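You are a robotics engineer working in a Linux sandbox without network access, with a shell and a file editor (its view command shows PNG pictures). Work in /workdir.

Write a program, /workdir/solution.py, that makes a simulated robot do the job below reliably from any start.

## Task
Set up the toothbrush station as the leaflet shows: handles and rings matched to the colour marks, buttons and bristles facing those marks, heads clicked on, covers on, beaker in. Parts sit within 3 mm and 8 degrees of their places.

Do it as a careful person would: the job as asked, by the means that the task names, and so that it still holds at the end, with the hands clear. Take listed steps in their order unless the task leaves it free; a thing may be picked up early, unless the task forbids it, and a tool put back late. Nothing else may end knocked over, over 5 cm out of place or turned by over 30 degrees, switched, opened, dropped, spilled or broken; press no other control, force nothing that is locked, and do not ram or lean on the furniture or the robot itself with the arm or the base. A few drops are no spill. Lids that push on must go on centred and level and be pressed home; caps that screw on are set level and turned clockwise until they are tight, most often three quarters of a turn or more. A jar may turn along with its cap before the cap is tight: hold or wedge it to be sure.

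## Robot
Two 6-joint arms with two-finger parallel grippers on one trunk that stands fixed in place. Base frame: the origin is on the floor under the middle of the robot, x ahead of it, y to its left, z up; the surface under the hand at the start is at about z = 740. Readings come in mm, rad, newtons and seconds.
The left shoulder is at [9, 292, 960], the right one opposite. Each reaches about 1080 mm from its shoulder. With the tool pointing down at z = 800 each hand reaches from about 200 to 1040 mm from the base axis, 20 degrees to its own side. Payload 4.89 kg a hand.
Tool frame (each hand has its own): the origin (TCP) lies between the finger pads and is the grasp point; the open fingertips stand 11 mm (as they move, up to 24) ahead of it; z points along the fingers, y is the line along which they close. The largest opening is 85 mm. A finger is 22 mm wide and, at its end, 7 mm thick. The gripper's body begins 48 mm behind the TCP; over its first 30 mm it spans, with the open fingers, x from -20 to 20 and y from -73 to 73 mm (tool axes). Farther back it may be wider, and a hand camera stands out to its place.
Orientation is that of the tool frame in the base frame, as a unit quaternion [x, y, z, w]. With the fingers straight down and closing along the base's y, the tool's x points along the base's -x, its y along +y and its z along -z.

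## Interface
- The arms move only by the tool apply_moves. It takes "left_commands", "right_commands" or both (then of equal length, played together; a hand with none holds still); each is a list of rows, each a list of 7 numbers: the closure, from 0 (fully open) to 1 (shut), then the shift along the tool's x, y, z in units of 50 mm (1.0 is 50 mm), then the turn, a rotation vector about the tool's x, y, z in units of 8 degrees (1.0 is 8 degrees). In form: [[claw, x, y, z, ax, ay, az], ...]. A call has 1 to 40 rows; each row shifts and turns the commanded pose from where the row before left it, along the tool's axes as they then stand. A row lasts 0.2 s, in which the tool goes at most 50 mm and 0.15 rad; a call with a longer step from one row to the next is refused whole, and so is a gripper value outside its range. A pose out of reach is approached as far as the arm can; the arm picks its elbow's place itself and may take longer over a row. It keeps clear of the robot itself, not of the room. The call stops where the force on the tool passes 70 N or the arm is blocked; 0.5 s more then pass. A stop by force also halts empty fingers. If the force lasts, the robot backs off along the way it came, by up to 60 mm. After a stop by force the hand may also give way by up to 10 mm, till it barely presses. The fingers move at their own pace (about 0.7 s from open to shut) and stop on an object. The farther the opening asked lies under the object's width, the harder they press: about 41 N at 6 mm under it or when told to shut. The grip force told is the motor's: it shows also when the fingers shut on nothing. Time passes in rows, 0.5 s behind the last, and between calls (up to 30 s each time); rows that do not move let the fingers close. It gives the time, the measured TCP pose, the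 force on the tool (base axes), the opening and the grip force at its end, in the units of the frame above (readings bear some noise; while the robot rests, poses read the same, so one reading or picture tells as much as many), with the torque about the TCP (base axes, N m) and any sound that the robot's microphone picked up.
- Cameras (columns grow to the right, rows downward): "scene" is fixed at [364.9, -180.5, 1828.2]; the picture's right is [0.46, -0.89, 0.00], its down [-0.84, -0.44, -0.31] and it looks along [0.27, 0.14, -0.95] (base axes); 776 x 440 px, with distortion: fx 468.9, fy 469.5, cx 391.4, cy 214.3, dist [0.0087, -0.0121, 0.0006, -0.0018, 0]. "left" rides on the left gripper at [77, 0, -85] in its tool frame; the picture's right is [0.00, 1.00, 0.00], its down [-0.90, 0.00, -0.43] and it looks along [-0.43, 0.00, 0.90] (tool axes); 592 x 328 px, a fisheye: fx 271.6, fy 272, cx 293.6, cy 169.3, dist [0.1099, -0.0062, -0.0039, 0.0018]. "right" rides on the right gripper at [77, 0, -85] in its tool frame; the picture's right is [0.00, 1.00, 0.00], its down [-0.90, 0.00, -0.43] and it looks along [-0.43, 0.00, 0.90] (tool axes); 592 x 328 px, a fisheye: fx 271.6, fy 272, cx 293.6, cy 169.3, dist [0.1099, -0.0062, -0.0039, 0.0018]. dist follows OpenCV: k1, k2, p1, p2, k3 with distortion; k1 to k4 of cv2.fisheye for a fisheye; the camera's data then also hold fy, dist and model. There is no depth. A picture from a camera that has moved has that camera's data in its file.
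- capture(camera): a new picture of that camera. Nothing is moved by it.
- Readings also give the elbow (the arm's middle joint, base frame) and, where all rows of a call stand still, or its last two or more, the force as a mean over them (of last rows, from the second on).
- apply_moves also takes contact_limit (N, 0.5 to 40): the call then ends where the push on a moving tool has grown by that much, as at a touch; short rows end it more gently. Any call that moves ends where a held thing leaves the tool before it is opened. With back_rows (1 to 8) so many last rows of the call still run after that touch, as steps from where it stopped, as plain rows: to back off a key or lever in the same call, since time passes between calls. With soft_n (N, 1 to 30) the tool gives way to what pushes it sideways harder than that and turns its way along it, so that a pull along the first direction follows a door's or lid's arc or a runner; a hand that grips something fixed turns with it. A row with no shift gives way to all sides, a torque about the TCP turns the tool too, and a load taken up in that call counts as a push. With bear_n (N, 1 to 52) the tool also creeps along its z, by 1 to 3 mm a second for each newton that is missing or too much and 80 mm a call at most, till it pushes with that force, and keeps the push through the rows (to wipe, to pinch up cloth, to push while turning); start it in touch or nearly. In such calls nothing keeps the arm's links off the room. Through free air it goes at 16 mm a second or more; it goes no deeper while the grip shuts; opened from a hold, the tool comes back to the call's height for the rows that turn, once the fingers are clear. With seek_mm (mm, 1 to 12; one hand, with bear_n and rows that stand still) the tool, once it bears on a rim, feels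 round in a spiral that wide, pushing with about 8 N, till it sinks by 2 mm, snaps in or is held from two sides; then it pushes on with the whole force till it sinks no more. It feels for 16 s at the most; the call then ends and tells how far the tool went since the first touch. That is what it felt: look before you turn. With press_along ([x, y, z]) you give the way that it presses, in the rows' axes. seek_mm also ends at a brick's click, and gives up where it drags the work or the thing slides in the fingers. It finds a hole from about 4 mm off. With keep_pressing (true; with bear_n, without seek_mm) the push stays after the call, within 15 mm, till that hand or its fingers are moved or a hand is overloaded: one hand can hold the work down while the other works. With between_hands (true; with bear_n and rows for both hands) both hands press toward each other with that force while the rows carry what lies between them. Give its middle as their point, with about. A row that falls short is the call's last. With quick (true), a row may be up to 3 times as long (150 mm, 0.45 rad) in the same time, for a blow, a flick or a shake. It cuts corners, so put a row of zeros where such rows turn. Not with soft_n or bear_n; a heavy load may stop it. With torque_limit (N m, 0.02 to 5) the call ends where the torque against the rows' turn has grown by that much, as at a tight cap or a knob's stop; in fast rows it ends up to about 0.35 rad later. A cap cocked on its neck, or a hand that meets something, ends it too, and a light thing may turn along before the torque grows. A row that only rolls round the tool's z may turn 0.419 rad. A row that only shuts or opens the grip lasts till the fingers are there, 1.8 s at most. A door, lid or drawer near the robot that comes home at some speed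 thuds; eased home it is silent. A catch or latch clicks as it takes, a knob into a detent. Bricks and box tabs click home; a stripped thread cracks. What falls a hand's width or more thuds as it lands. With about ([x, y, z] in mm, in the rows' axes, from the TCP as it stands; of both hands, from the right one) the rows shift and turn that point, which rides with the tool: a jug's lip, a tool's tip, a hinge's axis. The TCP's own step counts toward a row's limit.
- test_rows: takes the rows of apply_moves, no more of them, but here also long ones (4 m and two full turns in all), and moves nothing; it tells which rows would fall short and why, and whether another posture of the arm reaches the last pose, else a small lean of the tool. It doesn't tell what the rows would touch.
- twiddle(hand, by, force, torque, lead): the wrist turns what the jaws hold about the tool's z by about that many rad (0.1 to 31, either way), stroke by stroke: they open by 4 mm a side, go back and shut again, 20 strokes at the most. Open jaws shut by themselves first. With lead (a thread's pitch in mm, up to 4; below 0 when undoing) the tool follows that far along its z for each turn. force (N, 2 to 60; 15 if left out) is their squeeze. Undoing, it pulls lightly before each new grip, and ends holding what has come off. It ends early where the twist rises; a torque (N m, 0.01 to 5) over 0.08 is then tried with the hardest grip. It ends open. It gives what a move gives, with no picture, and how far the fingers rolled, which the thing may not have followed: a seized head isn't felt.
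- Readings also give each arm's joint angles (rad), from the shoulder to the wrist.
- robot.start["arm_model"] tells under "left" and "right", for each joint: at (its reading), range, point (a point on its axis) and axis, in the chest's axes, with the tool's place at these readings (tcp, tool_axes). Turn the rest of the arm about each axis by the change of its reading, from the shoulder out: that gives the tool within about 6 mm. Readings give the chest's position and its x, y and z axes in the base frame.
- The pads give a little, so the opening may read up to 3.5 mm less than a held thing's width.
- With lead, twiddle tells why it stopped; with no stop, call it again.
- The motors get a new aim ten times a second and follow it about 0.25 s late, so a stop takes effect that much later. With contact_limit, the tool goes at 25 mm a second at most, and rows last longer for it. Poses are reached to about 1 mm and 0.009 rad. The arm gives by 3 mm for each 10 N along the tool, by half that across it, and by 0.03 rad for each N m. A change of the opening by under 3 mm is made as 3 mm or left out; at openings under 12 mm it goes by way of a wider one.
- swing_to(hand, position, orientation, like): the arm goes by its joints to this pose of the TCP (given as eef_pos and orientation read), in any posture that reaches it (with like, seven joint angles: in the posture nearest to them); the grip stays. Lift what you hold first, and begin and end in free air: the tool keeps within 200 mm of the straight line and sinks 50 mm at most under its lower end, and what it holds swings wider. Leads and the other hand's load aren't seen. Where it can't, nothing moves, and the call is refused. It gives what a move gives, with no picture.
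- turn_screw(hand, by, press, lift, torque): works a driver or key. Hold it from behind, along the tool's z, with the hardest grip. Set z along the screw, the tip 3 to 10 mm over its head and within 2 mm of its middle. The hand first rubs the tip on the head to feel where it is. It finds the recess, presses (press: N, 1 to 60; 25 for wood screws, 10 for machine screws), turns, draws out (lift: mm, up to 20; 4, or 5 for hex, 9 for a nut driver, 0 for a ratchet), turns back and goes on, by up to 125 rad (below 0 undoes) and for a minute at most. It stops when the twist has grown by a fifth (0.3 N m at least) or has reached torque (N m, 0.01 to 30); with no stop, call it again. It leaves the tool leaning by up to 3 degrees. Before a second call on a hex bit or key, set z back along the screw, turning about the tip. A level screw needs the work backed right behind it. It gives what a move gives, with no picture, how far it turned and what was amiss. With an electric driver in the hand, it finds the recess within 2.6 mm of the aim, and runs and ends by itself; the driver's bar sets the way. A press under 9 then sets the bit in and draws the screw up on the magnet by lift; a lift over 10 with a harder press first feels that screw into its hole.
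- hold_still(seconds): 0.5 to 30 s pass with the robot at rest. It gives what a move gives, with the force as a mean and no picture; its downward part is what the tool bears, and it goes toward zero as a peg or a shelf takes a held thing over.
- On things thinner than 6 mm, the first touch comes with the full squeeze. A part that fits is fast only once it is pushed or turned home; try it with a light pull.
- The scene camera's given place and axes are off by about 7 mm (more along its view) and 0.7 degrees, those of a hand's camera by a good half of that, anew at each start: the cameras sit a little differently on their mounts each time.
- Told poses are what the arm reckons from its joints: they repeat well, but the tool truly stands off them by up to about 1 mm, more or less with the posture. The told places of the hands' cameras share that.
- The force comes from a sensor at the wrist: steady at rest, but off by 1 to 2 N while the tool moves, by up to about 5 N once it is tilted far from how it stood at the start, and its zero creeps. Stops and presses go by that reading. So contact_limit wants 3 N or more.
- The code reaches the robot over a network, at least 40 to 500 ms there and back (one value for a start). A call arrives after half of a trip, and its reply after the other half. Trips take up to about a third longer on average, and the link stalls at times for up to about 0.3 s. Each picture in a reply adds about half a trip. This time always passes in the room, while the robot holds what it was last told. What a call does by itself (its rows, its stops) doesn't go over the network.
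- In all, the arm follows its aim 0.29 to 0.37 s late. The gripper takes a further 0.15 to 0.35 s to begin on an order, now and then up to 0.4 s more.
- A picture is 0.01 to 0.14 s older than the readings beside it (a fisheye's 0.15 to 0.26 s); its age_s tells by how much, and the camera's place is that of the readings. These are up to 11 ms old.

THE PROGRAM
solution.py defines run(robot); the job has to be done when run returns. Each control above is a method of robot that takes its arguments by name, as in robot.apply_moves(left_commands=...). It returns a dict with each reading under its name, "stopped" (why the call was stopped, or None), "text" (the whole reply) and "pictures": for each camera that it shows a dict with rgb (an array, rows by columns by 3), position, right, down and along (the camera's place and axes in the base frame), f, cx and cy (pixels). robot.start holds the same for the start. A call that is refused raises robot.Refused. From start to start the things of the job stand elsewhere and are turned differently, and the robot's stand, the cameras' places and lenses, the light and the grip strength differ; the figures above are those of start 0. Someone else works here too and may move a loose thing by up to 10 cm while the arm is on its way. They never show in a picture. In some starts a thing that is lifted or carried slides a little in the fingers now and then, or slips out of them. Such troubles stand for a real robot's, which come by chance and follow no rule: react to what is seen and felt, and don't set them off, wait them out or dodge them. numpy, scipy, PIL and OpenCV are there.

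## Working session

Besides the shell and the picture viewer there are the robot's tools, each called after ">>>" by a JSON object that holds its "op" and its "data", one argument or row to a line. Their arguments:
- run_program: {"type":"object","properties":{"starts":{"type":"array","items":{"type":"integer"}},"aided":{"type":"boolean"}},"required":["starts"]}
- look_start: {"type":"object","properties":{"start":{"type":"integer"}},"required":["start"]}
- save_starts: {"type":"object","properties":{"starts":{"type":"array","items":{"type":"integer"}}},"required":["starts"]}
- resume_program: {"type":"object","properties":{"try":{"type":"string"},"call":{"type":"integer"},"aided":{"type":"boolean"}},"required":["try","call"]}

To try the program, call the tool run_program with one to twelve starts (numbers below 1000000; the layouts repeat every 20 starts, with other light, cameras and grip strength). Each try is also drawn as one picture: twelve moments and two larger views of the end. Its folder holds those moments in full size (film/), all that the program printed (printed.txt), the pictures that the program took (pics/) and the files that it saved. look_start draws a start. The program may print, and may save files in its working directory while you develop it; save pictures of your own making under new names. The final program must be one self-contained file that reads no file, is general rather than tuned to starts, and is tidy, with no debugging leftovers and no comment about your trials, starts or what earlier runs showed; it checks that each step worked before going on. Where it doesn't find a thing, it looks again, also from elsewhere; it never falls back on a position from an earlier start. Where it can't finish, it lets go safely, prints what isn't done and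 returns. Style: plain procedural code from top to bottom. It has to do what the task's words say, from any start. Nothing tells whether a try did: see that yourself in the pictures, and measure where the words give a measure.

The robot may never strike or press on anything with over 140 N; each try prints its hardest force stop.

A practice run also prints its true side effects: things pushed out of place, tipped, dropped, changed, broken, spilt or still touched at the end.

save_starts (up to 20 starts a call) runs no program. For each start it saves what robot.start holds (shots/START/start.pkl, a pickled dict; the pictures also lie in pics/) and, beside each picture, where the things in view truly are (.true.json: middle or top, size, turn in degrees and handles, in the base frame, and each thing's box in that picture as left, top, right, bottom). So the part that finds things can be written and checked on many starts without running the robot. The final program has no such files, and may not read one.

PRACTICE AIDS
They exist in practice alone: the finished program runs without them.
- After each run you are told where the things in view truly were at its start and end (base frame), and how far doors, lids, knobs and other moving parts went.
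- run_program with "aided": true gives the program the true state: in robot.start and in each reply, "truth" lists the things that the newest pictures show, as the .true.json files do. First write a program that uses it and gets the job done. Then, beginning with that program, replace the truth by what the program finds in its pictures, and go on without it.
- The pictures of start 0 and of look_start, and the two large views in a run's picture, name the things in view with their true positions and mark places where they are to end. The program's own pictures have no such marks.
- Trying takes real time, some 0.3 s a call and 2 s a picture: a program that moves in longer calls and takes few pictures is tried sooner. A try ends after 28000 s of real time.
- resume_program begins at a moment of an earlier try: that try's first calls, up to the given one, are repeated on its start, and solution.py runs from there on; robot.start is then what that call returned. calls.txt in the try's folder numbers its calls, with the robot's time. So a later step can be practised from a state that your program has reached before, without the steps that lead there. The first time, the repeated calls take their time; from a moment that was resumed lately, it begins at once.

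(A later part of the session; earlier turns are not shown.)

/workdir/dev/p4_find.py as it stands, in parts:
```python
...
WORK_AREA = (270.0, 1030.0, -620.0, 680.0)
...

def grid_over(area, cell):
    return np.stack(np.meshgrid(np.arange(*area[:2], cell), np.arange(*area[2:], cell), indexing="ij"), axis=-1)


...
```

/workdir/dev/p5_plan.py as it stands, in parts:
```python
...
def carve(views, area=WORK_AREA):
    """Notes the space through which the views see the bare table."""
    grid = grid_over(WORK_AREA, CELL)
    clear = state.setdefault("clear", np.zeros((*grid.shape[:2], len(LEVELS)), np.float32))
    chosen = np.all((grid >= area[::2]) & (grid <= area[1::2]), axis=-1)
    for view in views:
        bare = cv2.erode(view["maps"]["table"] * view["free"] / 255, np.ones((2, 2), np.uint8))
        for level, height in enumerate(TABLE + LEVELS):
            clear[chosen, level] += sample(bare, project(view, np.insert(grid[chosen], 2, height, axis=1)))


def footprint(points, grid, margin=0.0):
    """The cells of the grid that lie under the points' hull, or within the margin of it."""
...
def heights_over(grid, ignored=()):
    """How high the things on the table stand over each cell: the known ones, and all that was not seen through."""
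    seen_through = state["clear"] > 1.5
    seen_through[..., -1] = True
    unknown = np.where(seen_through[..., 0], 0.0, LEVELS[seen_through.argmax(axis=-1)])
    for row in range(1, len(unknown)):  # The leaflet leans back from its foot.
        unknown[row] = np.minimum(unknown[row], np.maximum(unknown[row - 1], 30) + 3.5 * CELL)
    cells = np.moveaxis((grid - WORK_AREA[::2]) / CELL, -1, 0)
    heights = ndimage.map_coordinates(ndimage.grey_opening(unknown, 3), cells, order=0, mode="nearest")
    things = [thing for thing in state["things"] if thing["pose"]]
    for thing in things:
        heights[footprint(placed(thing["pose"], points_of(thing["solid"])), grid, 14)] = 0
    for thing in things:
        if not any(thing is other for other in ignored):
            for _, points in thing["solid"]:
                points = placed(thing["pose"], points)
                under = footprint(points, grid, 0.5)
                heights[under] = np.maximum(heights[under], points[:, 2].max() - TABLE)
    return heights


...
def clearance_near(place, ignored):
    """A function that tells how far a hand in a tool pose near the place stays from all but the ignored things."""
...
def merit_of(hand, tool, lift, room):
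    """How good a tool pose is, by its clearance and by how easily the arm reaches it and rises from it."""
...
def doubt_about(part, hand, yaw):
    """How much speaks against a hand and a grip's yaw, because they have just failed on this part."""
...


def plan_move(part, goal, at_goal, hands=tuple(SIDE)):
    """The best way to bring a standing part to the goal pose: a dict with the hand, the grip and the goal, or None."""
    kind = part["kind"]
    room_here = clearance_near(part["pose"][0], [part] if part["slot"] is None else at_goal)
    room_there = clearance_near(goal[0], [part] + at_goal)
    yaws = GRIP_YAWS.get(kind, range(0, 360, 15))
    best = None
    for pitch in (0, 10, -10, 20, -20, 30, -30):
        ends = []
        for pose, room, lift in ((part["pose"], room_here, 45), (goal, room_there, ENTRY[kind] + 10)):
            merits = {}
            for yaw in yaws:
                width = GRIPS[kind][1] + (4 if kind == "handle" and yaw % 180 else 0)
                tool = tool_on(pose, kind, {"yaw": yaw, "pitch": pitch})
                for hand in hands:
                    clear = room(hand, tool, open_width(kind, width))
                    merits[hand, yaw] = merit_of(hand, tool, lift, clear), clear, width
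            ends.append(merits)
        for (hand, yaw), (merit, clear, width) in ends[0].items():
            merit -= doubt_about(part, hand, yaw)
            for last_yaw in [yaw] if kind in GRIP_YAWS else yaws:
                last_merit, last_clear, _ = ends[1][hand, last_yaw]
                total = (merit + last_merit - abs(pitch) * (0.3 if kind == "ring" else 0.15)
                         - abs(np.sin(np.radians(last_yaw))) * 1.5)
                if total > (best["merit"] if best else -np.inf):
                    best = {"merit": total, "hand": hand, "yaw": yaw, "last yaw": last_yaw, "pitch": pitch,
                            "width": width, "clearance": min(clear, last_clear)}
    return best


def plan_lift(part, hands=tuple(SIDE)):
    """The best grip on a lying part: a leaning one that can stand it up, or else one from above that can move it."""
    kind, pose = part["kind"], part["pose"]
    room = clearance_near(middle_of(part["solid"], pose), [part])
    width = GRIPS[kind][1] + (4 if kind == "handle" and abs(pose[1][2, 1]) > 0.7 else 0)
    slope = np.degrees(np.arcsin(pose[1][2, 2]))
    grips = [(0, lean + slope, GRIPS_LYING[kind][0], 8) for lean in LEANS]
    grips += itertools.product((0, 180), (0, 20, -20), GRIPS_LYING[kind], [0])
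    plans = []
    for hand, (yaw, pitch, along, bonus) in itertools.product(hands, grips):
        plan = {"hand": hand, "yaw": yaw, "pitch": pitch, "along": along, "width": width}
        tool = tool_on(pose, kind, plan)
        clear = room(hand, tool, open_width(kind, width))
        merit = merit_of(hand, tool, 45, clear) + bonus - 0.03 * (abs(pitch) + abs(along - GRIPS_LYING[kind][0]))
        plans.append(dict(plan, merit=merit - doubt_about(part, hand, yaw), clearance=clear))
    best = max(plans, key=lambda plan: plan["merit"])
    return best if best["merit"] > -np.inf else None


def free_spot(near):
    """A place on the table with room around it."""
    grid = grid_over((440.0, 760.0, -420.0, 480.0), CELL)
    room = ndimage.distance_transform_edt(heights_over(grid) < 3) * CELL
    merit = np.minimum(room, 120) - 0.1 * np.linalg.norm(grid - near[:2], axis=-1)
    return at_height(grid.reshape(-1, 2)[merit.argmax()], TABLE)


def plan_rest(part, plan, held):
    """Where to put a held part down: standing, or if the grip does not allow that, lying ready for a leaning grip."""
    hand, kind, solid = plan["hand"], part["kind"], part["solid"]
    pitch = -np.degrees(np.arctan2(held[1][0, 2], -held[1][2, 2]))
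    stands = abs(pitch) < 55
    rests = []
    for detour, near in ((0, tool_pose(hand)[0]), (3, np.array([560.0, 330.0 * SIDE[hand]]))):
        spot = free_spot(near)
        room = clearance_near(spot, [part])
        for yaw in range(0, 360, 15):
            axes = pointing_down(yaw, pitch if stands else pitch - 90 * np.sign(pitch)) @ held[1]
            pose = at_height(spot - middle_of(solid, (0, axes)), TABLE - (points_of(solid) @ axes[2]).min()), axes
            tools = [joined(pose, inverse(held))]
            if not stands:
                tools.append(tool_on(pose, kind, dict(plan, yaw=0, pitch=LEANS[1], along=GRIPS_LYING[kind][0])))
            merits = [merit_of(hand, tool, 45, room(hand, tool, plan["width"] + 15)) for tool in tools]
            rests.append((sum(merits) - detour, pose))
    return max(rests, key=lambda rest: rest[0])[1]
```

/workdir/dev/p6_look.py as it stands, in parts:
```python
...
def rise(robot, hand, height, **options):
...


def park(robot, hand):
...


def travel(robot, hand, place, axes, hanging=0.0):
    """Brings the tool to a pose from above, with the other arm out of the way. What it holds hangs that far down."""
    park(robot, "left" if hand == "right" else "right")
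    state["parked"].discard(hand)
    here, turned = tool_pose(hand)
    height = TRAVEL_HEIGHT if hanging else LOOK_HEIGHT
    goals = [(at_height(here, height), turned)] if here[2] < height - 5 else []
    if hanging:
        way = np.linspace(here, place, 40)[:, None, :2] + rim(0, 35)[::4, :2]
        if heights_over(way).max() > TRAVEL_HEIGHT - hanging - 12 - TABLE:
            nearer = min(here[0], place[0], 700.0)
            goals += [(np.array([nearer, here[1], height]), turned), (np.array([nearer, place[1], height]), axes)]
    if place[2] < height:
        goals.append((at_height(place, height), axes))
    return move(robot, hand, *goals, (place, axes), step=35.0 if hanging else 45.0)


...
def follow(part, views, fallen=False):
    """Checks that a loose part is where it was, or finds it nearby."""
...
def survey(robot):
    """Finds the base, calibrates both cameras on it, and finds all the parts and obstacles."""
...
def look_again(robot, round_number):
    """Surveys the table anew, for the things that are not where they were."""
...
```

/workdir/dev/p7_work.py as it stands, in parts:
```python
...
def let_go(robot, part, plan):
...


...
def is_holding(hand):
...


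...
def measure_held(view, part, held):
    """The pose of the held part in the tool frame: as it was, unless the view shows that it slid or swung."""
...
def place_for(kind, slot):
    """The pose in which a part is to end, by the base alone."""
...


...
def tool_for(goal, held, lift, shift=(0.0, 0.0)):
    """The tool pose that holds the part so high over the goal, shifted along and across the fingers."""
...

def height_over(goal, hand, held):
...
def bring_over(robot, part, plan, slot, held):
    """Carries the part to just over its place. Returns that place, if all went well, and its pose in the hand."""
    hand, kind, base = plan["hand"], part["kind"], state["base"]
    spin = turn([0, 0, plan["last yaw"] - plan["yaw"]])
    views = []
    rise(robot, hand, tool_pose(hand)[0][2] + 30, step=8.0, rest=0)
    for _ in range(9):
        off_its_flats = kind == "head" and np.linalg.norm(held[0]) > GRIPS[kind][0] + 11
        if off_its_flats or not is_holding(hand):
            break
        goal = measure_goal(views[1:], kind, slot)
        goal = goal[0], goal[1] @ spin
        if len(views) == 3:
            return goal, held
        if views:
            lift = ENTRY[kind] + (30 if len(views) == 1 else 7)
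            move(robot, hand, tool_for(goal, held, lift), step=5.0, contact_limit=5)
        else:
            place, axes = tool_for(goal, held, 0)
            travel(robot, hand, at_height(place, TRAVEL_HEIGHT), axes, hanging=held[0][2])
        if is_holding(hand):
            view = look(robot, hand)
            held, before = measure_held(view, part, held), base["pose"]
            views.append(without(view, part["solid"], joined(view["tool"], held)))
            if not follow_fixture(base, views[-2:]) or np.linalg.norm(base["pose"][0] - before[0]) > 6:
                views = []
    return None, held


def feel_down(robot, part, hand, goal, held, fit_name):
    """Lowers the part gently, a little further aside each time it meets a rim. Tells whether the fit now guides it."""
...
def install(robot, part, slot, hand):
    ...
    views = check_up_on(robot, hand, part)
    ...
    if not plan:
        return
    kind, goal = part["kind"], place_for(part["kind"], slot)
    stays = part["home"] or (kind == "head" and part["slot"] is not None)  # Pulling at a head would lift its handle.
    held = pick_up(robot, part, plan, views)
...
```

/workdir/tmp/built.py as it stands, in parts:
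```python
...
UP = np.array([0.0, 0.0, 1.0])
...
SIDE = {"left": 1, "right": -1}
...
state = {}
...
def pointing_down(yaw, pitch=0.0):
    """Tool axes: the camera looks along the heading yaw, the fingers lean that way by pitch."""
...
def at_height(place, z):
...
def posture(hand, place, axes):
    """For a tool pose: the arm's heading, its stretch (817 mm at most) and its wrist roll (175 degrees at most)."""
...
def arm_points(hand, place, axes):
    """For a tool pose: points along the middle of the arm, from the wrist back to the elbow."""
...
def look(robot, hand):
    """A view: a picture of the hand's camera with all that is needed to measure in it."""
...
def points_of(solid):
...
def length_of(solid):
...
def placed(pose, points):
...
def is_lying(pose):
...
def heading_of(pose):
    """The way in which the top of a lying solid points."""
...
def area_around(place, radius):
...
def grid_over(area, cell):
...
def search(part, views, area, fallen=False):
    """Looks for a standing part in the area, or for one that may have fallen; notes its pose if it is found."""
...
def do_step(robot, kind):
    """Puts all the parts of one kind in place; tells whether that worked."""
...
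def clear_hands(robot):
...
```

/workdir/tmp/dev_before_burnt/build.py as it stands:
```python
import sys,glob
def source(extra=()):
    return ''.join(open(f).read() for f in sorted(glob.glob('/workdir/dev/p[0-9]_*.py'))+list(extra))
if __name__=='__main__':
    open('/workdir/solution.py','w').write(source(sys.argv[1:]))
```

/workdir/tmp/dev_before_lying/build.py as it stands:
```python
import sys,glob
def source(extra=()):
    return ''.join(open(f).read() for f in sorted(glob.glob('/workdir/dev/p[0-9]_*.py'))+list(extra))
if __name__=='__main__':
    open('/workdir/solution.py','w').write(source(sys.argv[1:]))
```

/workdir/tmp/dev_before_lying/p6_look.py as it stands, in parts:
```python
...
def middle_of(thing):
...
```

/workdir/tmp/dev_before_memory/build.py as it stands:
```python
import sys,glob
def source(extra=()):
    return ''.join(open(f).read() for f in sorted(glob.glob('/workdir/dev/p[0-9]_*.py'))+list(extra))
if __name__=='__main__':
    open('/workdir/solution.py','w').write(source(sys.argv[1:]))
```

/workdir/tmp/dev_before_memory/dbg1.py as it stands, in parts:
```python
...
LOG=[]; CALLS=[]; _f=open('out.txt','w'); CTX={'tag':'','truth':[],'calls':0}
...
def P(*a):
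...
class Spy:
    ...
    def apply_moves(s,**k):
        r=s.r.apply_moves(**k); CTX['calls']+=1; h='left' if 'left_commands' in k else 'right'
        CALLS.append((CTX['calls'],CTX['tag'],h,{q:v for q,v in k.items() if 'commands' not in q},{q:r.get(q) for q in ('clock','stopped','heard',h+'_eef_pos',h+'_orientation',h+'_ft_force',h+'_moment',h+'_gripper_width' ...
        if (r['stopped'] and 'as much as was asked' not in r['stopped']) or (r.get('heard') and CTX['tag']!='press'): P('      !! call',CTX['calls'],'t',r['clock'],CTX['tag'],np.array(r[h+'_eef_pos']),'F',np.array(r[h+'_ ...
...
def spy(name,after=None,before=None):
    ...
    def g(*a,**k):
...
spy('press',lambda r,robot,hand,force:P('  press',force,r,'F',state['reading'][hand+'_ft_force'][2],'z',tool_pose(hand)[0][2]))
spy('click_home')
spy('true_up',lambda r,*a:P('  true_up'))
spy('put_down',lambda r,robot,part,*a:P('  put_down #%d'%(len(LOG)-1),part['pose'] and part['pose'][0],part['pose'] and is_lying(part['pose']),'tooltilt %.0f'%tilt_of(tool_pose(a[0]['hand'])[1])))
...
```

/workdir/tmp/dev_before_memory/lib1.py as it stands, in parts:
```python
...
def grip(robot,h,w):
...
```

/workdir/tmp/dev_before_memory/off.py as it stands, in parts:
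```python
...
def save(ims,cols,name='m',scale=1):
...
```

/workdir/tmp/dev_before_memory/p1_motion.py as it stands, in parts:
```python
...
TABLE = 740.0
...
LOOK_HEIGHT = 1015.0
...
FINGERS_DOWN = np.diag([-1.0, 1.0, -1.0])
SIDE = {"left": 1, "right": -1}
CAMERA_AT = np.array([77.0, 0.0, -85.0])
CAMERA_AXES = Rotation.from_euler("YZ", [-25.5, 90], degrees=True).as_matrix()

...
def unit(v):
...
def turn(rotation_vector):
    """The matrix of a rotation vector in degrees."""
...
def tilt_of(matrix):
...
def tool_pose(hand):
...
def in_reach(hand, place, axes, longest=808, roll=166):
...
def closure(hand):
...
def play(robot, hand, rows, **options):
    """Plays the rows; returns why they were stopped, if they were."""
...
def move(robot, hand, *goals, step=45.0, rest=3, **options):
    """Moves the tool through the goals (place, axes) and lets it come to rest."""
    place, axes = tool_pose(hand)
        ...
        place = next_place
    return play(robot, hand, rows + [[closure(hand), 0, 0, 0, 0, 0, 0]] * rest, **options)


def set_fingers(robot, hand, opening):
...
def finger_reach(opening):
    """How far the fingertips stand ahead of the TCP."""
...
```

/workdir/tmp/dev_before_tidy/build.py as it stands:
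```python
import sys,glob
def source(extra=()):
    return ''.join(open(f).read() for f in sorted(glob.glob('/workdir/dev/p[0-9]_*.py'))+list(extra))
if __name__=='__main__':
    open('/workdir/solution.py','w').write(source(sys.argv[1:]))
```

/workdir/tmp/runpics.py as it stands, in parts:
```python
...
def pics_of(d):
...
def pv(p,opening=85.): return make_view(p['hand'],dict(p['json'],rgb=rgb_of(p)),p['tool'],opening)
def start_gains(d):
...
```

```bash
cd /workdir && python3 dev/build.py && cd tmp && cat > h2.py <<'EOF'
from runpics import *
import re,collections
for d in ('034_start0','034_start1'):
    O=pickle.load(open(f'../runs/{d}/reach.pkl','rb')); print(d,O[0][0],len(O),list(O[0][5]))
    C=collections.Counter(re.sub(r'-?\d+\.?\d*','#',o[5]['text'])[:260] for o in O)
    for k,v in C.most_common(7): print(v,k)
print([o[5] for o in O if 'short' in o[5]['text']][:2])
EOF
python3 h2.py | cut -c1-1500
```

```text
034_start0 left 700 ['stopped', 'text', 'every row is in reach', 'truth']
651 every row is in reach
12 left hand would fall short: row # (row #: the arm would meet the robot's body; short by # mm and # rad; no clear posture reaches the last pose from here; it does with the tool turned by [#, #, #] rad about the base axes)
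7 left hand would fall short: row #, # (row #: the arm would meet the other arm; short by # mm and # rad; no clear posture reaches the last pose from here; it does with the tool turned by [#, #, #] rad about the base axes)
7 left hand would fall short: row # (row #: the arm would meet the robot's body; short by # mm and # rad; another posture of the arm reaches the last pose)
5 left hand would fall short: row #, # (row #: the arm would meet the robot's body; short by # mm and # rad; no clear posture reaches the last pose from here; it does with the tool turned by [#, #, #] rad about the base axes)
4 left hand would fall short: row # (row #: the arm would meet the other arm; short by # mm and # rad; no clear posture reaches the last pose from here; it does with the tool turned by [#, #, #] rad about the base axes)
3 left hand would fall short: row #, # (row #: the arm would meet the robot's body; short by # mm and # rad; another posture of the arm reaches the last pose)
034_start1 right 700 ['stopped', 'text', 'every row is in reach', 'truth']
643 every row is in reach
12 right hand would fall short: row # (row #: the arm would meet the robot's body; short by # mm and # rad; no clear posture reaches the last pose from here; it does with the tool turned by [#, #, #] rad about the base axes)
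9 right hand would fall short: row #, # (row #: the arm would meet the robot's body; short by # mm and # rad; another posture of the arm reaches the last pose)
5 right hand would fall short: row #, # (row #: the arm would meet the robot's body; short by # mm and # rad; no clear posture reaches the last pose from here; it does with the tool turned by [#, #, #] rad about the base axes)
5 right hand would fall short: row #, #, # (row #: the arm would meet the other arm; short by # mm and # rad; no clear posture reaches the last pose from here; it does with the tool turned by [#, #, #] rad about the base axes)
5 right hand would fall short: row # (row #: the arm would meet the robot's body; short by # mm and # rad; another posture of the arm reaches the last pose)
5 right hand would fall short: row # (row #: the arm would meet the other arm; short by # mm and # rad; no clear posture reaches the last pose from here; it does with the tool turned by [#, #, #] rad about the base axes)
[{'stopped': None, 'text': "right hand would fall short: row 5 (row 5: the arm would meet the robot's body; short by 11.0 mm and 0.0 rad; no clear posture reaches the last pose from here; it does with the tool turned by [-0.14, 0.157, -0.157] rad about the base axes)", 'right hand would fall short': "row 5 (row 5: the arm would meet the robot's body; short by 11.0 mm and 0.0 rad; no clear posture reaches the last pose from here; it does with the tool turned by [-0.14, 0.157, -0.157] rad about the base axes)", 'truth': [{'name': 'charging base', 'centre': [643.0, 166.0, 757.0], 'size': [300.0, 90.0, 34.0], 'yaw': 170.0, 'tilt': 0, 'foot_top_z': [740.0, 774.0]}, {'name': 'green brush handle', 'centre': [482.0, 421.0, 814.0], 'size': [31.0, 27.0, 149.0], 'yaw': 91.0, 'tilt': 0, 'foot_top_z': [740.0, 889.0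]}, {'name': 'green ring', 'centre': [903.0, 426.0, 744.0], 'size': [22.0, 22.0, 9.0], 'yaw': -108.0, 'tilt': 0, 'foot_top_z': [740.0, 749.0]}, {'name': 'clear brush cover', 'centre': [605.0, -178.0, 782.0], 'size': [26.0, 26.0, 84.0], 'yaw': 135.0, 'tilt': 0, 'foot_top_z': [740.0, 824.0]}, {'name': 'orange brush handle', 'centre': [539.0, 474.0, 814.0], 'size': [31.0, 27.0, 149.0], 'yaw': -102.0, 'tilt': 0, 'foot_top_z': [740.0, 889.0]}, {'name': 'orange ring', 'centre': [638.0, 487.0, 744.0], 'size': [22.0, 22.0, 9.0], 'yaw': -158.0, 'tilt': 0, 'foot_top_z': [740.0, 749.0]}, {'name': 'clear brush cover', 'centre': [844.0, 43.0, 782.0], 'size': [26.0, 26.0, 84.0], 'yaw': 107.0,
```

```bash
cd /workdir/tmp && cat > h2.py <<'EOF'
from runpics import *
import re,collections
rows=[]
for d in ('034_start0','034_start1'):
    O=pickle.load(open(f'../runs/{d}/reach.pkl','rb'))
    for hand,place,yaw,pitch,n,r in O:
        A=pointing_down(yaw,pitch); t=r['text']
        why='ok' if 'every row' in t else re.search(r'row \d+: ([^;]*)',t)[1]
        zs=np.linspace(place[2],1065,8)
        st=min(posture(hand,at_height(place,z),A)[1] for z in zs)
        pts=np.vstack([arm_points(hand,at_height(place,z),A)[:4] for z in zs])*[1,SIDE[hand],1]
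        k=pts[:,0].argmin()
        first=int(re.search(r'row (\d+)',t)[1]) if why!='ok' else 0
        rows.append((why,st,*pts[k],place[0],place[1]*SIDE[hand],place[2],pitch,first,n,float(re.search(r'short by ([\d.]+)',t)[1]) if why!='ok' else 0))
print(collections.Counter(r[0] for r in rows))
ok=np.array([r[1:] for r in rows if r[0]=='ok'])
print('ok stretch low',np.sort(ok[:,0])[:12].round())
for why in set(r[0] for r in rows)-{'ok'}:
    B=np.array([r[1:] for r in rows if r[0]==why]); print(why,'stretch sorted',np.sort(B[:,0]).round().astype(int).tolist())
    print(B[B[:,0]>175].round().astype(int)[:45].tolist())
import matplotlib; matplotlib.use('Agg'); import matplotlib.pyplot as plt
EOF
python3 h2.py 2>&1 | cut -c1-2600
```

```text
Counter({'ok': 1294, "the arm would meet the robot's body": 66, 'the arm would meet the other arm': 40})
ok stretch low [150. 151. 152. 152. 153. 154. 156. 157. 161. 161. 162. 164.]
the arm would meet the robot's body stretch sorted [20, 38, 40, 43, 45, 46, 47, 50, 57, 60, 63, 66, 66, 68, 68, 69, 69, 71, 77, 82, 85, 85, 90, 92, 100, 101, 103, 105, 108, 109, 109, 112, 113, 113, 116, 118, 121, 124, 125, 125, 126, 126, 130, 132, 133, 133, 134, 134, 138, 139, 141, 142, 142, 143, 144, 145, 145, 148, 149, 150, 151, 151, 157, 194, 196, 212]
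[[212, 82, 567, 1112, 316, 480, 880, -45, 8, 8, 88], [196, 104, 516, 1125, 302, 408, 880, 35, 5, 6, 12], [194, 215, 537, 832, 546, 466, 768, -55, 11, 11, 5]]
the arm would meet the other arm stretch sorted [512, 526, 530, 578, 581, 583, 584, 593, 596, 619, 623, 623, 626, 631, 631, 631, 633, 642, 648, 664, 687, 688, 688, 688, 706, 717, 724, 729, 730, 740, 757, 767, 774, 775, 778, 778, 787, 789, 790, 803]
[[623, 145, -209, 1025, 304, -243, 820, 35, 6, 8, 86], [619, 187, -184, 1100, 309, -256, 880, 20, 7, 8, 12], [648, 190, -229, 967, 298, -359, 768, 20, 9, 10, 111], [631, 171, -213, 1018, 377, -297, 880, -45, 9, 10, 22], [774, 214, -350, 896, 440, -385, 768, -55, 9, 10, 84], [757, 262, -320, 1010, 304, -410, 768, 0, 13, 13, 4], [526, 143, -117, 928, 319, -277, 820, -45, 12, 12, 91], [642, 231, -213, 945, 441, -306, 820, -45, 11, 11, 17], [767, 230, -340, 949, 419, -351, 768, 45, 8, 9, 9], [790, 124, -379, 909, 339, -424, 768, -55, 8, 11, 87], [688, 174, -272, 937, 364, -409, 820, 45, 7, 9, 30], [593, 165, -176, 1017, 336, -159, 820, -45, 8, 9, 74], [775, 152, -357, 1041, 348, -420, 880, -45, 8, 10, 72], [778, 322, -323, 1010, 371, -410, 768, 0, 8, 10, 6], [633, 146, -221, 925, 347, -281, 768, -45, 9, 11, 69], [740, 119, -330, 970, 338, -443, 880, -55, 8, 11, 35], [730, 144, -316, 999, 332, -289, 820, -55, 7, 9, 93], [596, 188, -177, 894, 396, -274, 768, -45, 10, 11, 19], [583, 168, -156, 1081, 304, -59, 880, -55, 8, 8, 111], [512, 143, -102, 972, 304, -243, 820, 35, 6, 8, 12], [581, 186, -149, 1085, 309, -256, 880, 20, 8, 8, 91], [729, 192, -308, 1002, 298, -359, 768, 20, 9, 10, 94], [626, 171, -208, 1015, 377, -297, 880, -45, 9, 10, 22], [688, 220, -262, 839, 440, -385, 768, -55, 10, 12, 4], [687, 143, -273, 1014, 319, -277, 820, -45, 7, 9, 81], [664, 230, -235, 957, 441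, -306, 820, -45, 11, 11, 73], [631, 210, -205, 1006, 394, -198, 820, -45, 9, 9, 50], [631, 232, -202, 876, 419, -351, 768, 45, 9, 9, 9], [706, 126, -295, 848, 339, -424, 768, -55, 9, 12, 74], [789, 173, -372, 995, 364, -409, 820, 45, 7, 9, 82], [717, 152, -302, 1008, 348, -420, 880, -45, 9, 11, 44], [778, 322, -323, 1010, 371, -410, 768, 0, 8, 10, 3], [688, 162, -274, 930, 334, -438, 820, 45, 8, 10, 47], [578, 146, -167, 892, 347, -281, 768, -45, 10, 12, 25], [787, 118, -375, 1005, 338, -443, 880, -55, 7, 10, 43], [623, 187, -204, 910, 396, -274, 768, -45, 10, 11, 36], [803, 220, -374, 1043, 340, -308, 820, -45, 9, 9, 18], [530, 146, -119, 938, 343, -144, 768, -45, 9, 10, 11], [584, 177, -167, 988, 318, -160, 768, 35, 8, 8, 115], [724, 143, -311, 891, 332, -444, 768, -45, 9, 12, 27]]
Traceback (most recent call last):
  File "/workdir/tmp/h2.py", line 21, in <module>
    import matplotlib; matplotlib.use('Agg'); import matplotlib.pyplot as plt
    ^^^^^^^^^^^^^^^^^
ModuleNotFoundError: No module named 'matplotlib'
```

```bash
cd /workdir && cp -r dev tmp/dev_before_push && cat dev/t_slip.py; grep -n "in_reach\|plan_lift\|plan_rest\|def heights_over" dev/p[0-9]*.py; grep -n "move(robot\|rise(robot\|travel(robot" dev/p[0-9]*.py | grep -v "^\S*\s*\(move\|rise\|travel\)(" | cut -c1-170
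```

```text
DROPS={'handle':1,'ring':1,'head':2,'cover':1,'beaker':1}
_bring=bring_over
def bring_over(robot,part,plan,slot,held):
    kind=part['kind']; hand=plan['hand']
    rng=CTX.setdefault('rng',np.random.default_rng(int(abs(robot.start['left_eef_pos'][0]*10))))
    if not DROPS[kind] or part.get('dropped'): return _bring(robot,part,plan,slot,held)
    DROPS[kind]-=1; part['dropped']=True
    here=tool_pose(hand); there=tool_for(place_for(kind,slot),held,0)
    poses=path(hand,here,[(here[0]+UP*30,here[1])],8.0)+path(hand,(here[0]+UP*30,here[1]),[(at_height(here[0],TRAVEL_HEIGHT),here[1]),(at_height(there[0],TRAVEL_HEIGHT),there[1])],35.0)
    n=int(rng.integers(6,min(len(poses),17)))
    place,axes=here; rows=[]
    for i,(p,a) in enumerate(poses[:n+3]):
        sw=turn_of(axes.T@a); sw*=min(1,8.4/(np.linalg.norm(sw)+1e-9))
        rows.append([closure(hand) if i<n-2 else 1-open_width(kind,plan['width'])/85,*(axes.T@(p-place)/50).tolist(),*(sw/8).tolist()]); place,axes=p,axes@turn(sw)
    state['opening'][hand]=open_width(kind,plan['width']); play(robot,hand,rows)
    P('DROP',nm(part),'from',here[0],'at',poses[n][0])
    return None,held
dev/p1_motion.py:94:def in_reach(hand, place, axes, longest=808, roll=166):
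dev/p5_plan.py:29:def heights_over(grid, ignored=()):
dev/p5_plan.py:120:    if not in_reach(hand, *tool) or not in_reach(hand, tool[0] + UP * lift, tool[1]):
dev/p5_plan.py:162:def plan_lift(part, hands=tuple(SIDE)):
dev/p5_plan.py:189:def plan_rest(part, plan, held):
dev/p7_work.py:263:        goal = plan_rest(part, plan, held)
dev/p7_work.py:275:        return plan_lift(part, hands)
dev/p6_look.py:7:    return move(robot, hand, (at_height(place, height), axes), **options)
dev/p6_look.py:32:    return move(robot, hand, *goals, (place, axes), step=35.0 if hanging else 45.0)
dev/p7_work.py:29:            stopped = travel(robot, hand, place + UP * lift, axes)
dev/p7_work.py:32:            stopped = move(robot, hand, above, (place + UP * lift, axes), step=5.0, contact_limit=4)
dev/p7_work.py:213:    if move(robot, hand, (top + UP * 2, axes), step=2.0, contact_limit=4) and not press(robot, hand, 42):
```

```bash
cd /workdir/tmp && cat > h2.py <<'EOF'
from runpics import *
R=[]
for d in ('034_start0','034_start1'):
    for hand,place,yaw,pitch,n,r in pickle.load(open(f'../runs/{d}/reach.pkl','rb')):
        A=pointing_down(yaw,pitch); o=state['shoulder']['left' if hand=='right' else 'right']
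        D=np.linalg.norm((arm_points(hand,place,A)[:2]-o)[:,:2],axis=1)
        R.append(('every row' in r['text'],'other arm' in r['text'],D[0],D.min(),min(posture(hand,place+UP*l,A)[1] for l in (0,45))))
R=np.array(R,float); ok=R[:,0]>0; ot=R[:,1]>0
print('wrist',np.sort(R[ot,2])[-8:].round(),'min',np.sort(R[ot,3])[-8:].round(),'stretch',np.sort(R[~ok&~ot,4])[-6:].round())
for w in (300,320,340): print(w,'ok excluded',(ok&(R[:,2]<w)).sum(),(ok&(R[:,3]<w)).sum(),'bad left',(~ok&(R[:,2]>=w)&(R[:,4]>=220)).sum())
print((ok&(R[:,4]<220)).sum(),ok.sum())
EOF
python3 h2.py
```

```text
wrist [245. 247. 249. 256. 258. 265. 311. 311.] min [244. 247. 249. 256. 258. 265. 280. 280.] stretch [151. 157. 167. 196. 211. 212.]
300 ok excluded 24 30 bad left 2
320 ok excluded 38 53 bad left 0
340 ok excluded 60 67 bad left 0
91 1294
```

```bash
cd /workdir && python3 - <<'EOF'
def sub(f,a,b,n=1):
    s=open(f).read(); assert s.count(a)==n,(f,a,s.count(a)); open(f,'w').write(s.replace(a,b))
sub('dev/p1_motion.py','''SIDE = {"left": 1, "right": -1}
''','''SIDE = {"left": 1, "right": -1}
OTHER = {"left": "right", "right": "left"}
''')
sub('dev/p1_motion.py','''def in_reach(hand, place, axes, longest=808, roll=166):
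    _, stretch, wrist_roll = posture(hand, place, axes)
    return stretch <= longest and abs(wrist_roll) <= roll
''','''def in_reach(hand, place, axes):
    """Whether the arm takes the tool pose without being stretched or folded fully, and clear of the other arm."""
    _, stretch, roll = posture(hand, place, axes)
    from_other = place - 242 * axes[:, 2] - state["shoulder"][OTHER[hand]]
    return 220 <= stretch <= 808 and abs(roll) <= 166 and np.hypot(*from_other[:2]) > 315
''')
sub('dev/p1_motion.py','''    """Moves the tool through the goals (place, axes) and lets it come to rest."""''','''    """Moves the tool through the goals (place, axes) and lets it rest; returns why it did not arrive, if it did not."""''')
sub('dev/p1_motion.py','''    return play(robot, hand, rows + [[closure(hand), 0, 0, 0, 0, 0, 0]] * rest, **options)
''','''    stopped = play(robot, hand, rows + [[closure(hand), 0, 0, 0, 0, 0, 0]] * rest, **options)
    return stopped or ("out of reach" if np.linalg.norm(tool_pose(hand)[0] - place) > 8 else None)
''')
sub('dev/p6_look.py','park(robot, "left" if hand == "right" else "right")','park(robot, OTHER[hand])')
sub('dev/p5_plan.py','''        heights[footprint(placed(thing["pose"], points_of(thing["solid"])), grid, 14)] = 0
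''','''        margin = 4 if is_lying(thing["pose"]) else 14
        heights[footprint(placed(thing["pose"], points_of(thing["solid"])), grid, margin)] = 0
''')
sub('dev/p5_plan.py','''def plan_lift(part, hands=tuple(SIDE)):
    """The best grip on a lying part: a leaning one that can stand it up, or else one from above that can move it."""
    kind, pose = part["kind"], part["pose"]
''','''def plan_lift(part, pose, hands):
    """The best grip on a part that lies so: a leaning one that can stand it up, or one from above that can move it."""
    kind = part["kind"]
''')
sub('dev/p5_plan.py','''def free_spot(near):''','''def plan_push(part, hands):
    """The best way to push a lying part lengthwise, with shut fingers, to where there is room to grip it."""
    pose, solid = part["pose"], part["solid"]
    middle, half = middle_of(solid, pose), length_of(solid) / 2
    floor = placed(pose, points_of(solid))[:, 2].min()
    room = clearance_near(middle, [part])
    plans = [{"merit": -np.inf}]
    for yaw in (0, 180):
        heading = heading_of(pose) + yaw
        ahead, aside = turn([0, 0, heading]).T[:2]
        for distance in range(40, 161, 30):
            lane = middle + np.outer(np.linspace(0, half + distance + 8), ahead)
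            if TABLE + heights_over(lane[:, :2], [part]).max() > floor + 5:
                break
            lift = plan_lift(part, (pose[0] + ahead * distance, pose[1]), SIDE)
            for hand, side, pitch, offset in itertools.product(hands if lift else (), (90, -90), (0, 25, -25), (0, 5, -5)):
                axes = pointing_down(heading + side, pitch)
                tip = at_height(middle - ahead * (half + 22) + aside * offset, floor + 4 + 11 * abs(axes[2, 0]))
                tools = [(tip - axes[:, 2] * finger_reach(0) + ahead * way, axes) for way in (0, distance + 12)]
                merit = min(merit_of(hand, tool, 45, room(hand, tool, 0)) for tool in tools) + lift["merit"]
                merit -= doubt_about(part, hand, yaw) + 0.04 * distance + 0.1 * abs(pitch) + 0.3 * abs(offset)
                plans.append({"merit": merit - 30, "hand": hand, "yaw": yaw, "push": tools, "by": ahead * distance})
    return best_of(plans)


def plan_rescue(part, hands):
    """For a lying part: a grip, or a push if the fingers have no room or have just missed it twice."""
    lift, failures = plan_lift(part, part["pose"], hands), part["failures"][-2:]
    hemmed_in = not lift or lift["clearance"] < 0 or sum("along" in plan for plan in failures) == 2
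    push_failed = failures and "push" in failures[-1]
    return (hemmed_in and not push_failed and plan_push(part, hands)) or lift


def free_spot(near):''')
sub('dev/p5_plan.py','''    plans = [{"merit": -np.inf}]
''','''    plans = []
''')
sub('dev/p5_plan.py','''    best = max(plans, key=lambda plan: plan["merit"])
    return best if best["merit"] > -np.inf else None
''','''    return best_of(plans)
''')
sub('dev/p5_plan.py','''def plan_move(part''','''def best_of(plans):
    return max([plan for plan in plans if plan["merit"] > -np.inf], key=lambda plan: plan["merit"], default=None)


def plan_move(part''')
sub('dev/p5_plan.py','''def plan_rest(part, plan, held):
    """Where to put a held part down: standing, or if the grip does not allow that, lying ready for a leaning grip."""''','''def plan_rests(part, plan, held):
    """Poses to put a held part down in, the best first: standing if the grip allows it, or lying ready to be stood up."""''')
sub('dev/p5_plan.py','''    for detour, near in ((0, tool_pose(hand)[0]), (3, np.array([560.0, 330.0 * SIDE[hand]]))):
        spot = free_spot(near)
        room = clearance_near(spot, [part])
''','''    for detour, near in enumerate([tool_pose(hand)[0], (560, 330 * SIDE[hand]), (700, 120 * SIDE[hand])]):
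        spot = free_spot(near)
        room = clearance_near(spot, [part])
        options = []
''')
sub('dev/p5_plan.py','''            rests.append((sum(merits) - detour, pose))
    return max(rests, key=lambda rest: rest[0])[1]
''','''            options.append((sum(merits) - 3 * detour, pose))
        rests.append(max(options, key=lambda option: option[0]))
    return [pose for _, pose in sorted(rests, key=lambda rest: -rest[0])]
''')
sub('dev/p7_work.py','''    if is_holding(hand):
        goal = plan_rest(part, plan, held)
        travel(robot, hand, *tool_for(goal, held, 45), hanging=np.linalg.norm(held[0]))
    if is_holding(hand):
        held = measure_held(look(robot, hand), part, held)
        move(robot, hand, tool_for(goal, held, 30), tool_for(goal, held, -6), step=2.0, contact_limit=3)
        part["pose"] = goal
    let_go(robot, part, plan)
    rise(robot, hand, tool_pose(hand)[0][2] + 30, step=8.0, rest=0)
''','''    for goal in plan_rests(part, plan, held) if is_holding(hand) else []:
        travel(robot, hand, *tool_for(goal, held, 45), hanging=np.linalg.norm(held[0]))
        if not is_holding(hand):
            break
        held = measure_held(look(robot, hand), part, held)
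        move(robot, hand, tool_for(goal, held, 30), tool_for(goal, held, -6), step=2.0, contact_limit=3)
        if height_over(goal, hand, held) < 28 or not is_holding(hand):
            part["pose"] = goal
            break
    let_go(robot, part, plan)
    rise(robot, hand, tool_pose(hand)[0][2] + 30, step=8.0, rest=0)


def push_clear(robot, part, plan):
    """Pushes a lying part along the table, gently, out of where it is hemmed in."""
    hand, ((place, axes), end) = plan["hand"], plan["push"]
    travel(robot, hand, at_height(place, LOOK_HEIGHT), axes)
    set_fingers(robot, hand, 0)
    stopped = move(robot, hand, (place, axes), step=5.0, contact_limit=4)
    if not stopped:
        stopped = move(robot, hand, end, step=4.0, contact_limit=4)
        share = np.linalg.norm(tool_pose(hand)[0] - place) / np.linalg.norm(end[0] - place)
        part["pose"] = part["pose"][0] + share * plan["by"], part["pose"][1]
        move(robot, hand, (tool_pose(hand)[0] - 5 * unit(plan["by"]), axes), rest=0)
    part["failures"] = part["failures"] + [plan] if stopped else []
    rise(robot, hand, tool_pose(hand)[0][2] + 40, step=8.0, rest=0)
''')
sub('dev/p7_work.py','return plan_lift(part, hands)','return plan_rescue(part, hands)')
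sub('dev/p7_work.py','''    kind, goal = part["kind"], place_for(part["kind"], slot)
    stays''','''    if "push" in plan:
        push_clear(robot, part, plan)
        return
    kind, goal = part["kind"], place_for(part["kind"], slot)
    stays''')
sub('dev/dbg1.py',"spy('click_home')","spy('click_home')\nspy('push_clear',lambda r,robot,part,plan:P('  push #%d'%(len(LOG)-1),plan['hand'],'from',plan['push'][0][0],'by',plan['by'],'tilt %.0f'%tilt_of(plan['push'][0][1]),'merit',plan['merit'],'STOPPED' if part['failures'] else 'ok'))")
EOF
python3 dev/build.py && python3 tmp/lint.py; cat > tmp/h3.py <<'EOF'
from runpics import *
d='033_start87'; P=pics_of(d); start_gains(d)
class Fake:
    n=0
def fake_look_from(robot,hand,place,axes):
    v=pv(P[Fake.n]); Fake.n+=1; state['reading']=dict(state['reading'],**{hand+'_eef_pos':v['tool'][0],hand+'_orientation':Rotation.from_matrix(v['tool'][1]).as_quat()}); return v
import off
off.look_from=fake_look_from
off.survey(None)
for t in state['things']:
    if t['kind']=='handle':
        if t['colour']=='green': t['pose']=None; g=t
        else: s=state['marks'].index(t['colour']); t.update(pose=place_for('handle',s),slot=s,done=True)
Fake.n=77; off.look_again(None,0); print(g['pose'][0],heading_of(g['pose']))
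views=[pv(P[i]) for i in (89,90,91)]; carve(views,area_around(g['pose'][0],180)); follow(g,views)
t=time.time(); print(plan_lift(g,g['pose'],SIDE),time.time()-t)
t=time.time(); print(plan_rescue(g,SIDE),time.time()-t)
H=heights_over(grid_over(area_around(middle_of(g['solid'],g['pose']),200),1.0),[g])
save([np.clip(H*5,0,255)[::-1,::-1]],1,scale=1.5)
pickle.dump(state,open('state87.pkl','wb'))
EOF
cd tmp && python3 h3.py
```

```text
unused top ['run']
move unused [] undefined ['step', 'rest'] shadows []
1671 lines; >120: 2 >130: 0
[827.35 423.04 770.58] 84.45784134918108
{'hand': 'left', 'yaw': 0, 'pitch': -20, 'along': 85, 'width': 31.0, 'merit': np.float64(-49.34671085543796), 'clearance': np.float64(-14.589912380435747)} 0.38390016555786133
{'merit': np.float64(1.7191028681145681), 'hand': 'left', 'yaw': 0, 'push': [(array([834.97, 400.53, 768.18]), array([[-1.  ,  0.07,  0.  ],
       [ 0.07,  1.  ,  0.  ],
       [ 0.  ,  0.  , -1.  ]])), (array([842.84, 512.25, 768.18]), array([[-1.  ,  0.07,  0.  ],
       [ 0.07,  1.  ,  0.  ],
       [ 0.  ,  0.  , -1.  ]]))], 'by': array([ 7.02, 99.75,  0.  ])} 4.723763465881348
```

View /workdir/tmp/m.png

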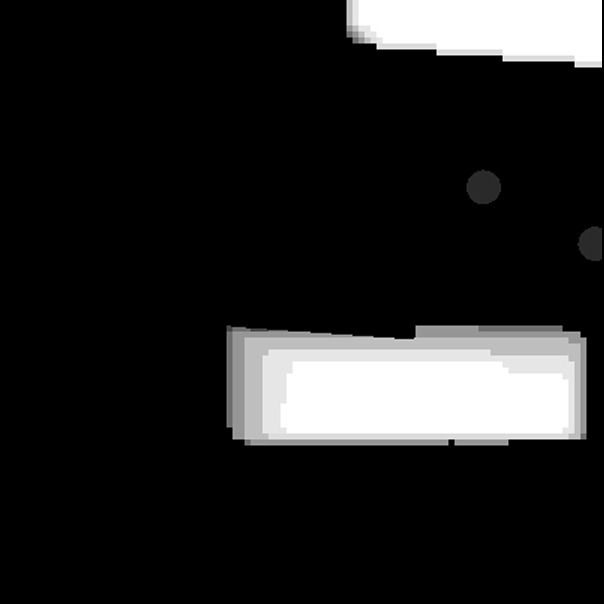

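```bash
cd /workdir && python3 - <<'EOF'
def sub(f,a,b,n=1):
    s=open(f).read(); assert s.count(a)==n,(f,a,s.count(a)); open(f,'w').write(s.replace(a,b))
s=open('dev/p5_plan.py').read()
i,j=s.index('def plan_push'),s.index('def plan_rescue')
s=s[:i]+'''def plan_push(part, hands):
    """The best way to push a lying part lengthwise, with shut fingers, to where there is room to grip it."""
    pose, solid = part["pose"], part["solid"]
    middle, half = middle_of(solid, pose), length_of(solid) / 2
    floor = placed(pose, points_of(solid))[:, 2].min()
    room = clearance_near(middle, [part])
    plans = []
    for yaw, distance in itertools.product((0, 180), range(40, 161, 30)):
        heading = heading_of(pose) + yaw
        ahead, aside = turn([0, 0, heading]).T[:2]
        lane = (middle + np.outer(np.linspace(0, half + distance + 8), ahead))[:, :2]
        is_free = within(WORK_AREA, lane).all() and TABLE + heights_over(lane, [part]).max() < floor + 5
        lift = is_free and plan_lift(part, (pose[0] + ahead * distance, pose[1]), SIDE)
        if not lift:
            continue
        for hand, side, pitch, offset in itertools.product(hands, (90, -90), (0, 25, -25), (0, 5, -5)):
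            axes = pointing_down(heading + side, pitch)
            tip = at_height(middle - ahead * (half + 22) + aside * offset, floor + 4 + 11 * abs(axes[2, 0]))
            tools = [(tip - axes[:, 2] * finger_reach(0) + ahead * way, axes) for way in (0, distance + 12)]
            merit = min(merit_of(hand, tool, 45, room(hand, tool, 0)) for tool in tools) + lift["merit"]
            merit -= 30 + doubt_about(part, hand, yaw) + 0.04 * distance + 0.1 * abs(pitch) + 0.3 * abs(offset)
            plans.append({"merit": merit, "hand": hand, "yaw": yaw, "push": tools, "by": ahead * distance})
    return best_of(plans)


'''+s[j:]
open('dev/p5_plan.py','w').write(s)
sub('dev/p5_plan.py','chosen = np.all((grid >= area[::2]) & (grid <= area[1::2]), axis=-1)','chosen = within(area, grid)')
sub('dev/p4_find.py','def grid_over(area, cell):','''def within(area, places):
    return np.all((places >= area[::2]) & (places <= area[1::2]), axis=-1)


def grid_over(area, cell):''')
sub('dev/p1_motion.py','and lets it rest; returns why it did not arrive, if it did not."""','and lets it rest; returns why it fell short, if it did."""')
sub('dev/p5_plan.py','"""Poses to put a held part down in, the best first: standing if the grip allows it, or lying ready to be stood up."""','"""Poses to put a held part down in, the best first: standing if the grip allows, or lying ready to be stood up."""')
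EOF
cat > dev/t_resume.py <<'EOF'


def _run(robot):
    state.update(pickle.load(open('/workdir/tmp/state87.pkl','rb')), reading=robot.start, opening={h:85. for h in SIDE}, parked={'right'})
    do_step(robot,'handle'); clear_hands(robot)
EOF
python3 dev/build.py && python3 tmp/lint.py && python3 dev/build.py dev/dbg1.py dev/t_resume.py
```

```text
unused top ['run']
move unused [] undefined ['step', 'rest'] shadows []
1675 lines; >120: 0 >130: 0
```

>>> {"op": "resume_program", "data": {
  "try": "033_start87",
  "call": 202,
  "aided": true
}}

```text
start 87: the program ran to its end; ended at 877 s after 209 calls; force stops 0; side effects: none; picture: runs/035_start87/film.png
truly, at the start (base frame, mm): charging base middle [721.0, 79.0, 757.0], turned -175.0 degrees; green brush handle middle [875.0, 462.0, 814.0], turned 60.0 degrees; green ring middle [547.0, 296.0, 744.0], turned 9.0 degrees; clear brush cover middle [839.0, -97.0, 782.0], turned 93.0 degrees; orange brush handle middle [913.0, 167.0, 814.0], turned -43.0 degrees; orange ring middle [912.0, 375.0, 744.0], turned 18.0 degrees; clear brush cover middle [675.0, -36.0, 782.0], turned -12.0 degrees; purple brush handle middle [653.0, 337.0, 814.0], turned -4.0 degrees; purple ring middle [649.0, 205.0, 744.0], turned 71.0 degrees; clear brush cover middle [913.0, 106.0, 782.0], turned 134.0 degrees; pink brush handle middle [613.0, 401.0, 814.0], turned 90.0 degrees; pink ring middle [875.0, 301.0, 744.0], turned -140.0 degrees; clear brush cover middle [833.0, -153.0, 782.0], turned 63.0 degrees; teal rinse beaker middle [932.0, -237.0, 781.0], turned -107.0 degrees; brush head middle [668.0, -118.0, 783.0], turned -60.0 degrees; brush head middle [673.0, -172.0, 783.0], turned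 -125.0 degrees
truly, at the end (base frame, mm): charging base middle [721.0, 79.0, 757.0], turned -175.0 degrees; green brush handle middle [836.0, 89.0, 828.0], turned -175.0 degrees; green ring middle [547.0, 296.0, 744.0], turned 9.0 degrees; clear brush cover middle [839.0, -97.0, 782.0], turned 93.0 degrees; orange brush handle middle [781.0, 84.0, 828.0], turned -176.0 degrees; orange ring middle [912.0, 375.0, 744.0], turned 18.0 degrees; clear brush cover middle [675.0, -36.0, 782.0], turned -12.0 degrees; purple brush handle middle [726.0, 79.0, 828.0], turned -176.0 degrees; purple ring middle [649.0, 205.0, 744.0], turned 71.0 degrees; clear brush cover middle [913.0, 106.0, 782.0], turned 134.0 degrees; pink brush handle middle [671.0, 75.0, 828.0], turned -173.0 degrees; pink ring middle [875.0, 301.0, 744.0], turned -140.0 degrees; clear brush cover middle [833.0, -153.0, 782.0], turned 63.0 degrees; teal rinse beaker middle [932.0, -237.0, 781.0], turned -107.0 degrees; brush head middle [668.0, -118.0, 783.0], turned -60.0 degrees; brush head middle [673.0, -172.0, 783.0], turned -125.0 degrees
```

```bash
cd /workdir && cut -c1-200 runs/035_start87/out.txt
```

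```text
== install handle green slot 0 call 0 t 430.30 [831.5 422.8 757. ] left LYING
  check #2 3 err[ 1.1 -0.2  1.2] truetilt90 ag 0.52 button -0.9
  push #2 left from [836.1 401.2 766.4] by [ 7.3 99.7  0. ] tilt 0 merit 6.26 ok
   -> False home False
== install handle green slot 0 call 13 t 476.00 [840.  523.7 755.5] left LYING
  check #5 3 err[-0.4 -0.2  2.1] truetilt90 ag 0.59 button -1.8
  pick #9 [43.8  0.  60.8] w 30.80 48.60 err[0.1 0.4 0.9] truetilt90 [0, -44, 65] clear 22.96
      !! call 30 t 509.20 put_down [841.5 601.  925.6] F [-0.8  0.2 -0.3] w 20.00 stopped in row 5 (left hand): the held thing left the tool; the commanded pose is now the measured one 
  put_down #9 None None tooltilt 44
   -> False home False
== look_again #21 call 60 missing []
== install handle green slot 0 call 60 t 558.20 [840.5 525.1 757.8] left LYING
  check #24 3 err[-0.2 -0.4  1.2] truetilt90 ag 0.61 button -1.8
  pick #28 [43.2 -0.2 61.2] w 30.80 48.70 err[-0.  -0.2  0.4] truetilt90 [0, -44, 65] clear 23.01
      !! call 76 t 602.80 put_down [ 643.   479.  1064.1] F [ 0.  -0.9  0.3] w 22.00 stopped in row 21 (left hand): the held thing left the tool; the commanded pose is now the measured one thud, thud
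  put_down #28 None None tooltilt 36
   -> False home False
== look_again #40 call 105 missing []
== install handle green slot 0 call 105 t 650.50 [637.5 598.7 755.6] left LYING
  check #43 3 err[0.1 0.1 1.2] truetilt90 ag 0.61 button -1.8
  pick #47 [42.9  0.7 61. ] w 30.80 48.80 err[0.6 0.4 1.1] truetilt90 [0, -45, 65] clear 22.80
  put_down #48 [623.4 476.3 739.6] False tooltilt 44
   -> False home False
== install handle green slot 0 call 125 t 704.30 [623.4 476.3 739.6] left 
  check #51 3 err[-0.  -0.5  0.5] yaw-1 ag 0.54 button 1.7
  pick #55 [ -1.2   0.1 118.1] w 26.80 41.40 err[-1.   0.5 -0.5] yaw-0 [180, 180, 0] clear 30.60
      !! call 143 t 741.30 bring_over [ 623.7  475.1 1007.2] F [ 0.4 -0.5 -0.2] w 17.60 stopped in row 5 (left hand): the held thing left the tool; the commanded pose is now the measured one 
    goal None base err[-0.3 -0.2  0. ] yaw-0
  put_down #55 None None tooltilt 0
   -> False home False
== look_again #67 call 172 missing []
== install handle green slot 0 call 172 t 790.90 [624.9 474.8 740. ] left 
  check #70 3 err[-0.2 -0.8  0.5] yaw-2 ag 0.53 button 1.3
  pick #74 [ -0.4   0.5 118.7] w 26.80 40.70 err[ 0.8 -0.6 -0.5] yaw+0 [0, 0, 0] clear 30.62
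    held #75 [ -0.8   0.6 121.1] moved [-0.4  0.2  2.4] [ 0.  -0.2 -0. ] ag 0.61 err[-1.   0.2 -0.1] yaw+0 tilt 0 w 26.80
    goal [0. 0. 0.] base err[-0.6  0.3  0. ] yaw-0
  lowered #78 True -0.28 pecks 1
  placed #83 [-0.5 -0.4  0.2] twist -1.2 err[-0.5  0.4  0.7] yaw-1
   -> True home True
end t 877.10 calls 209 real 430.77 cpu 51.82
```

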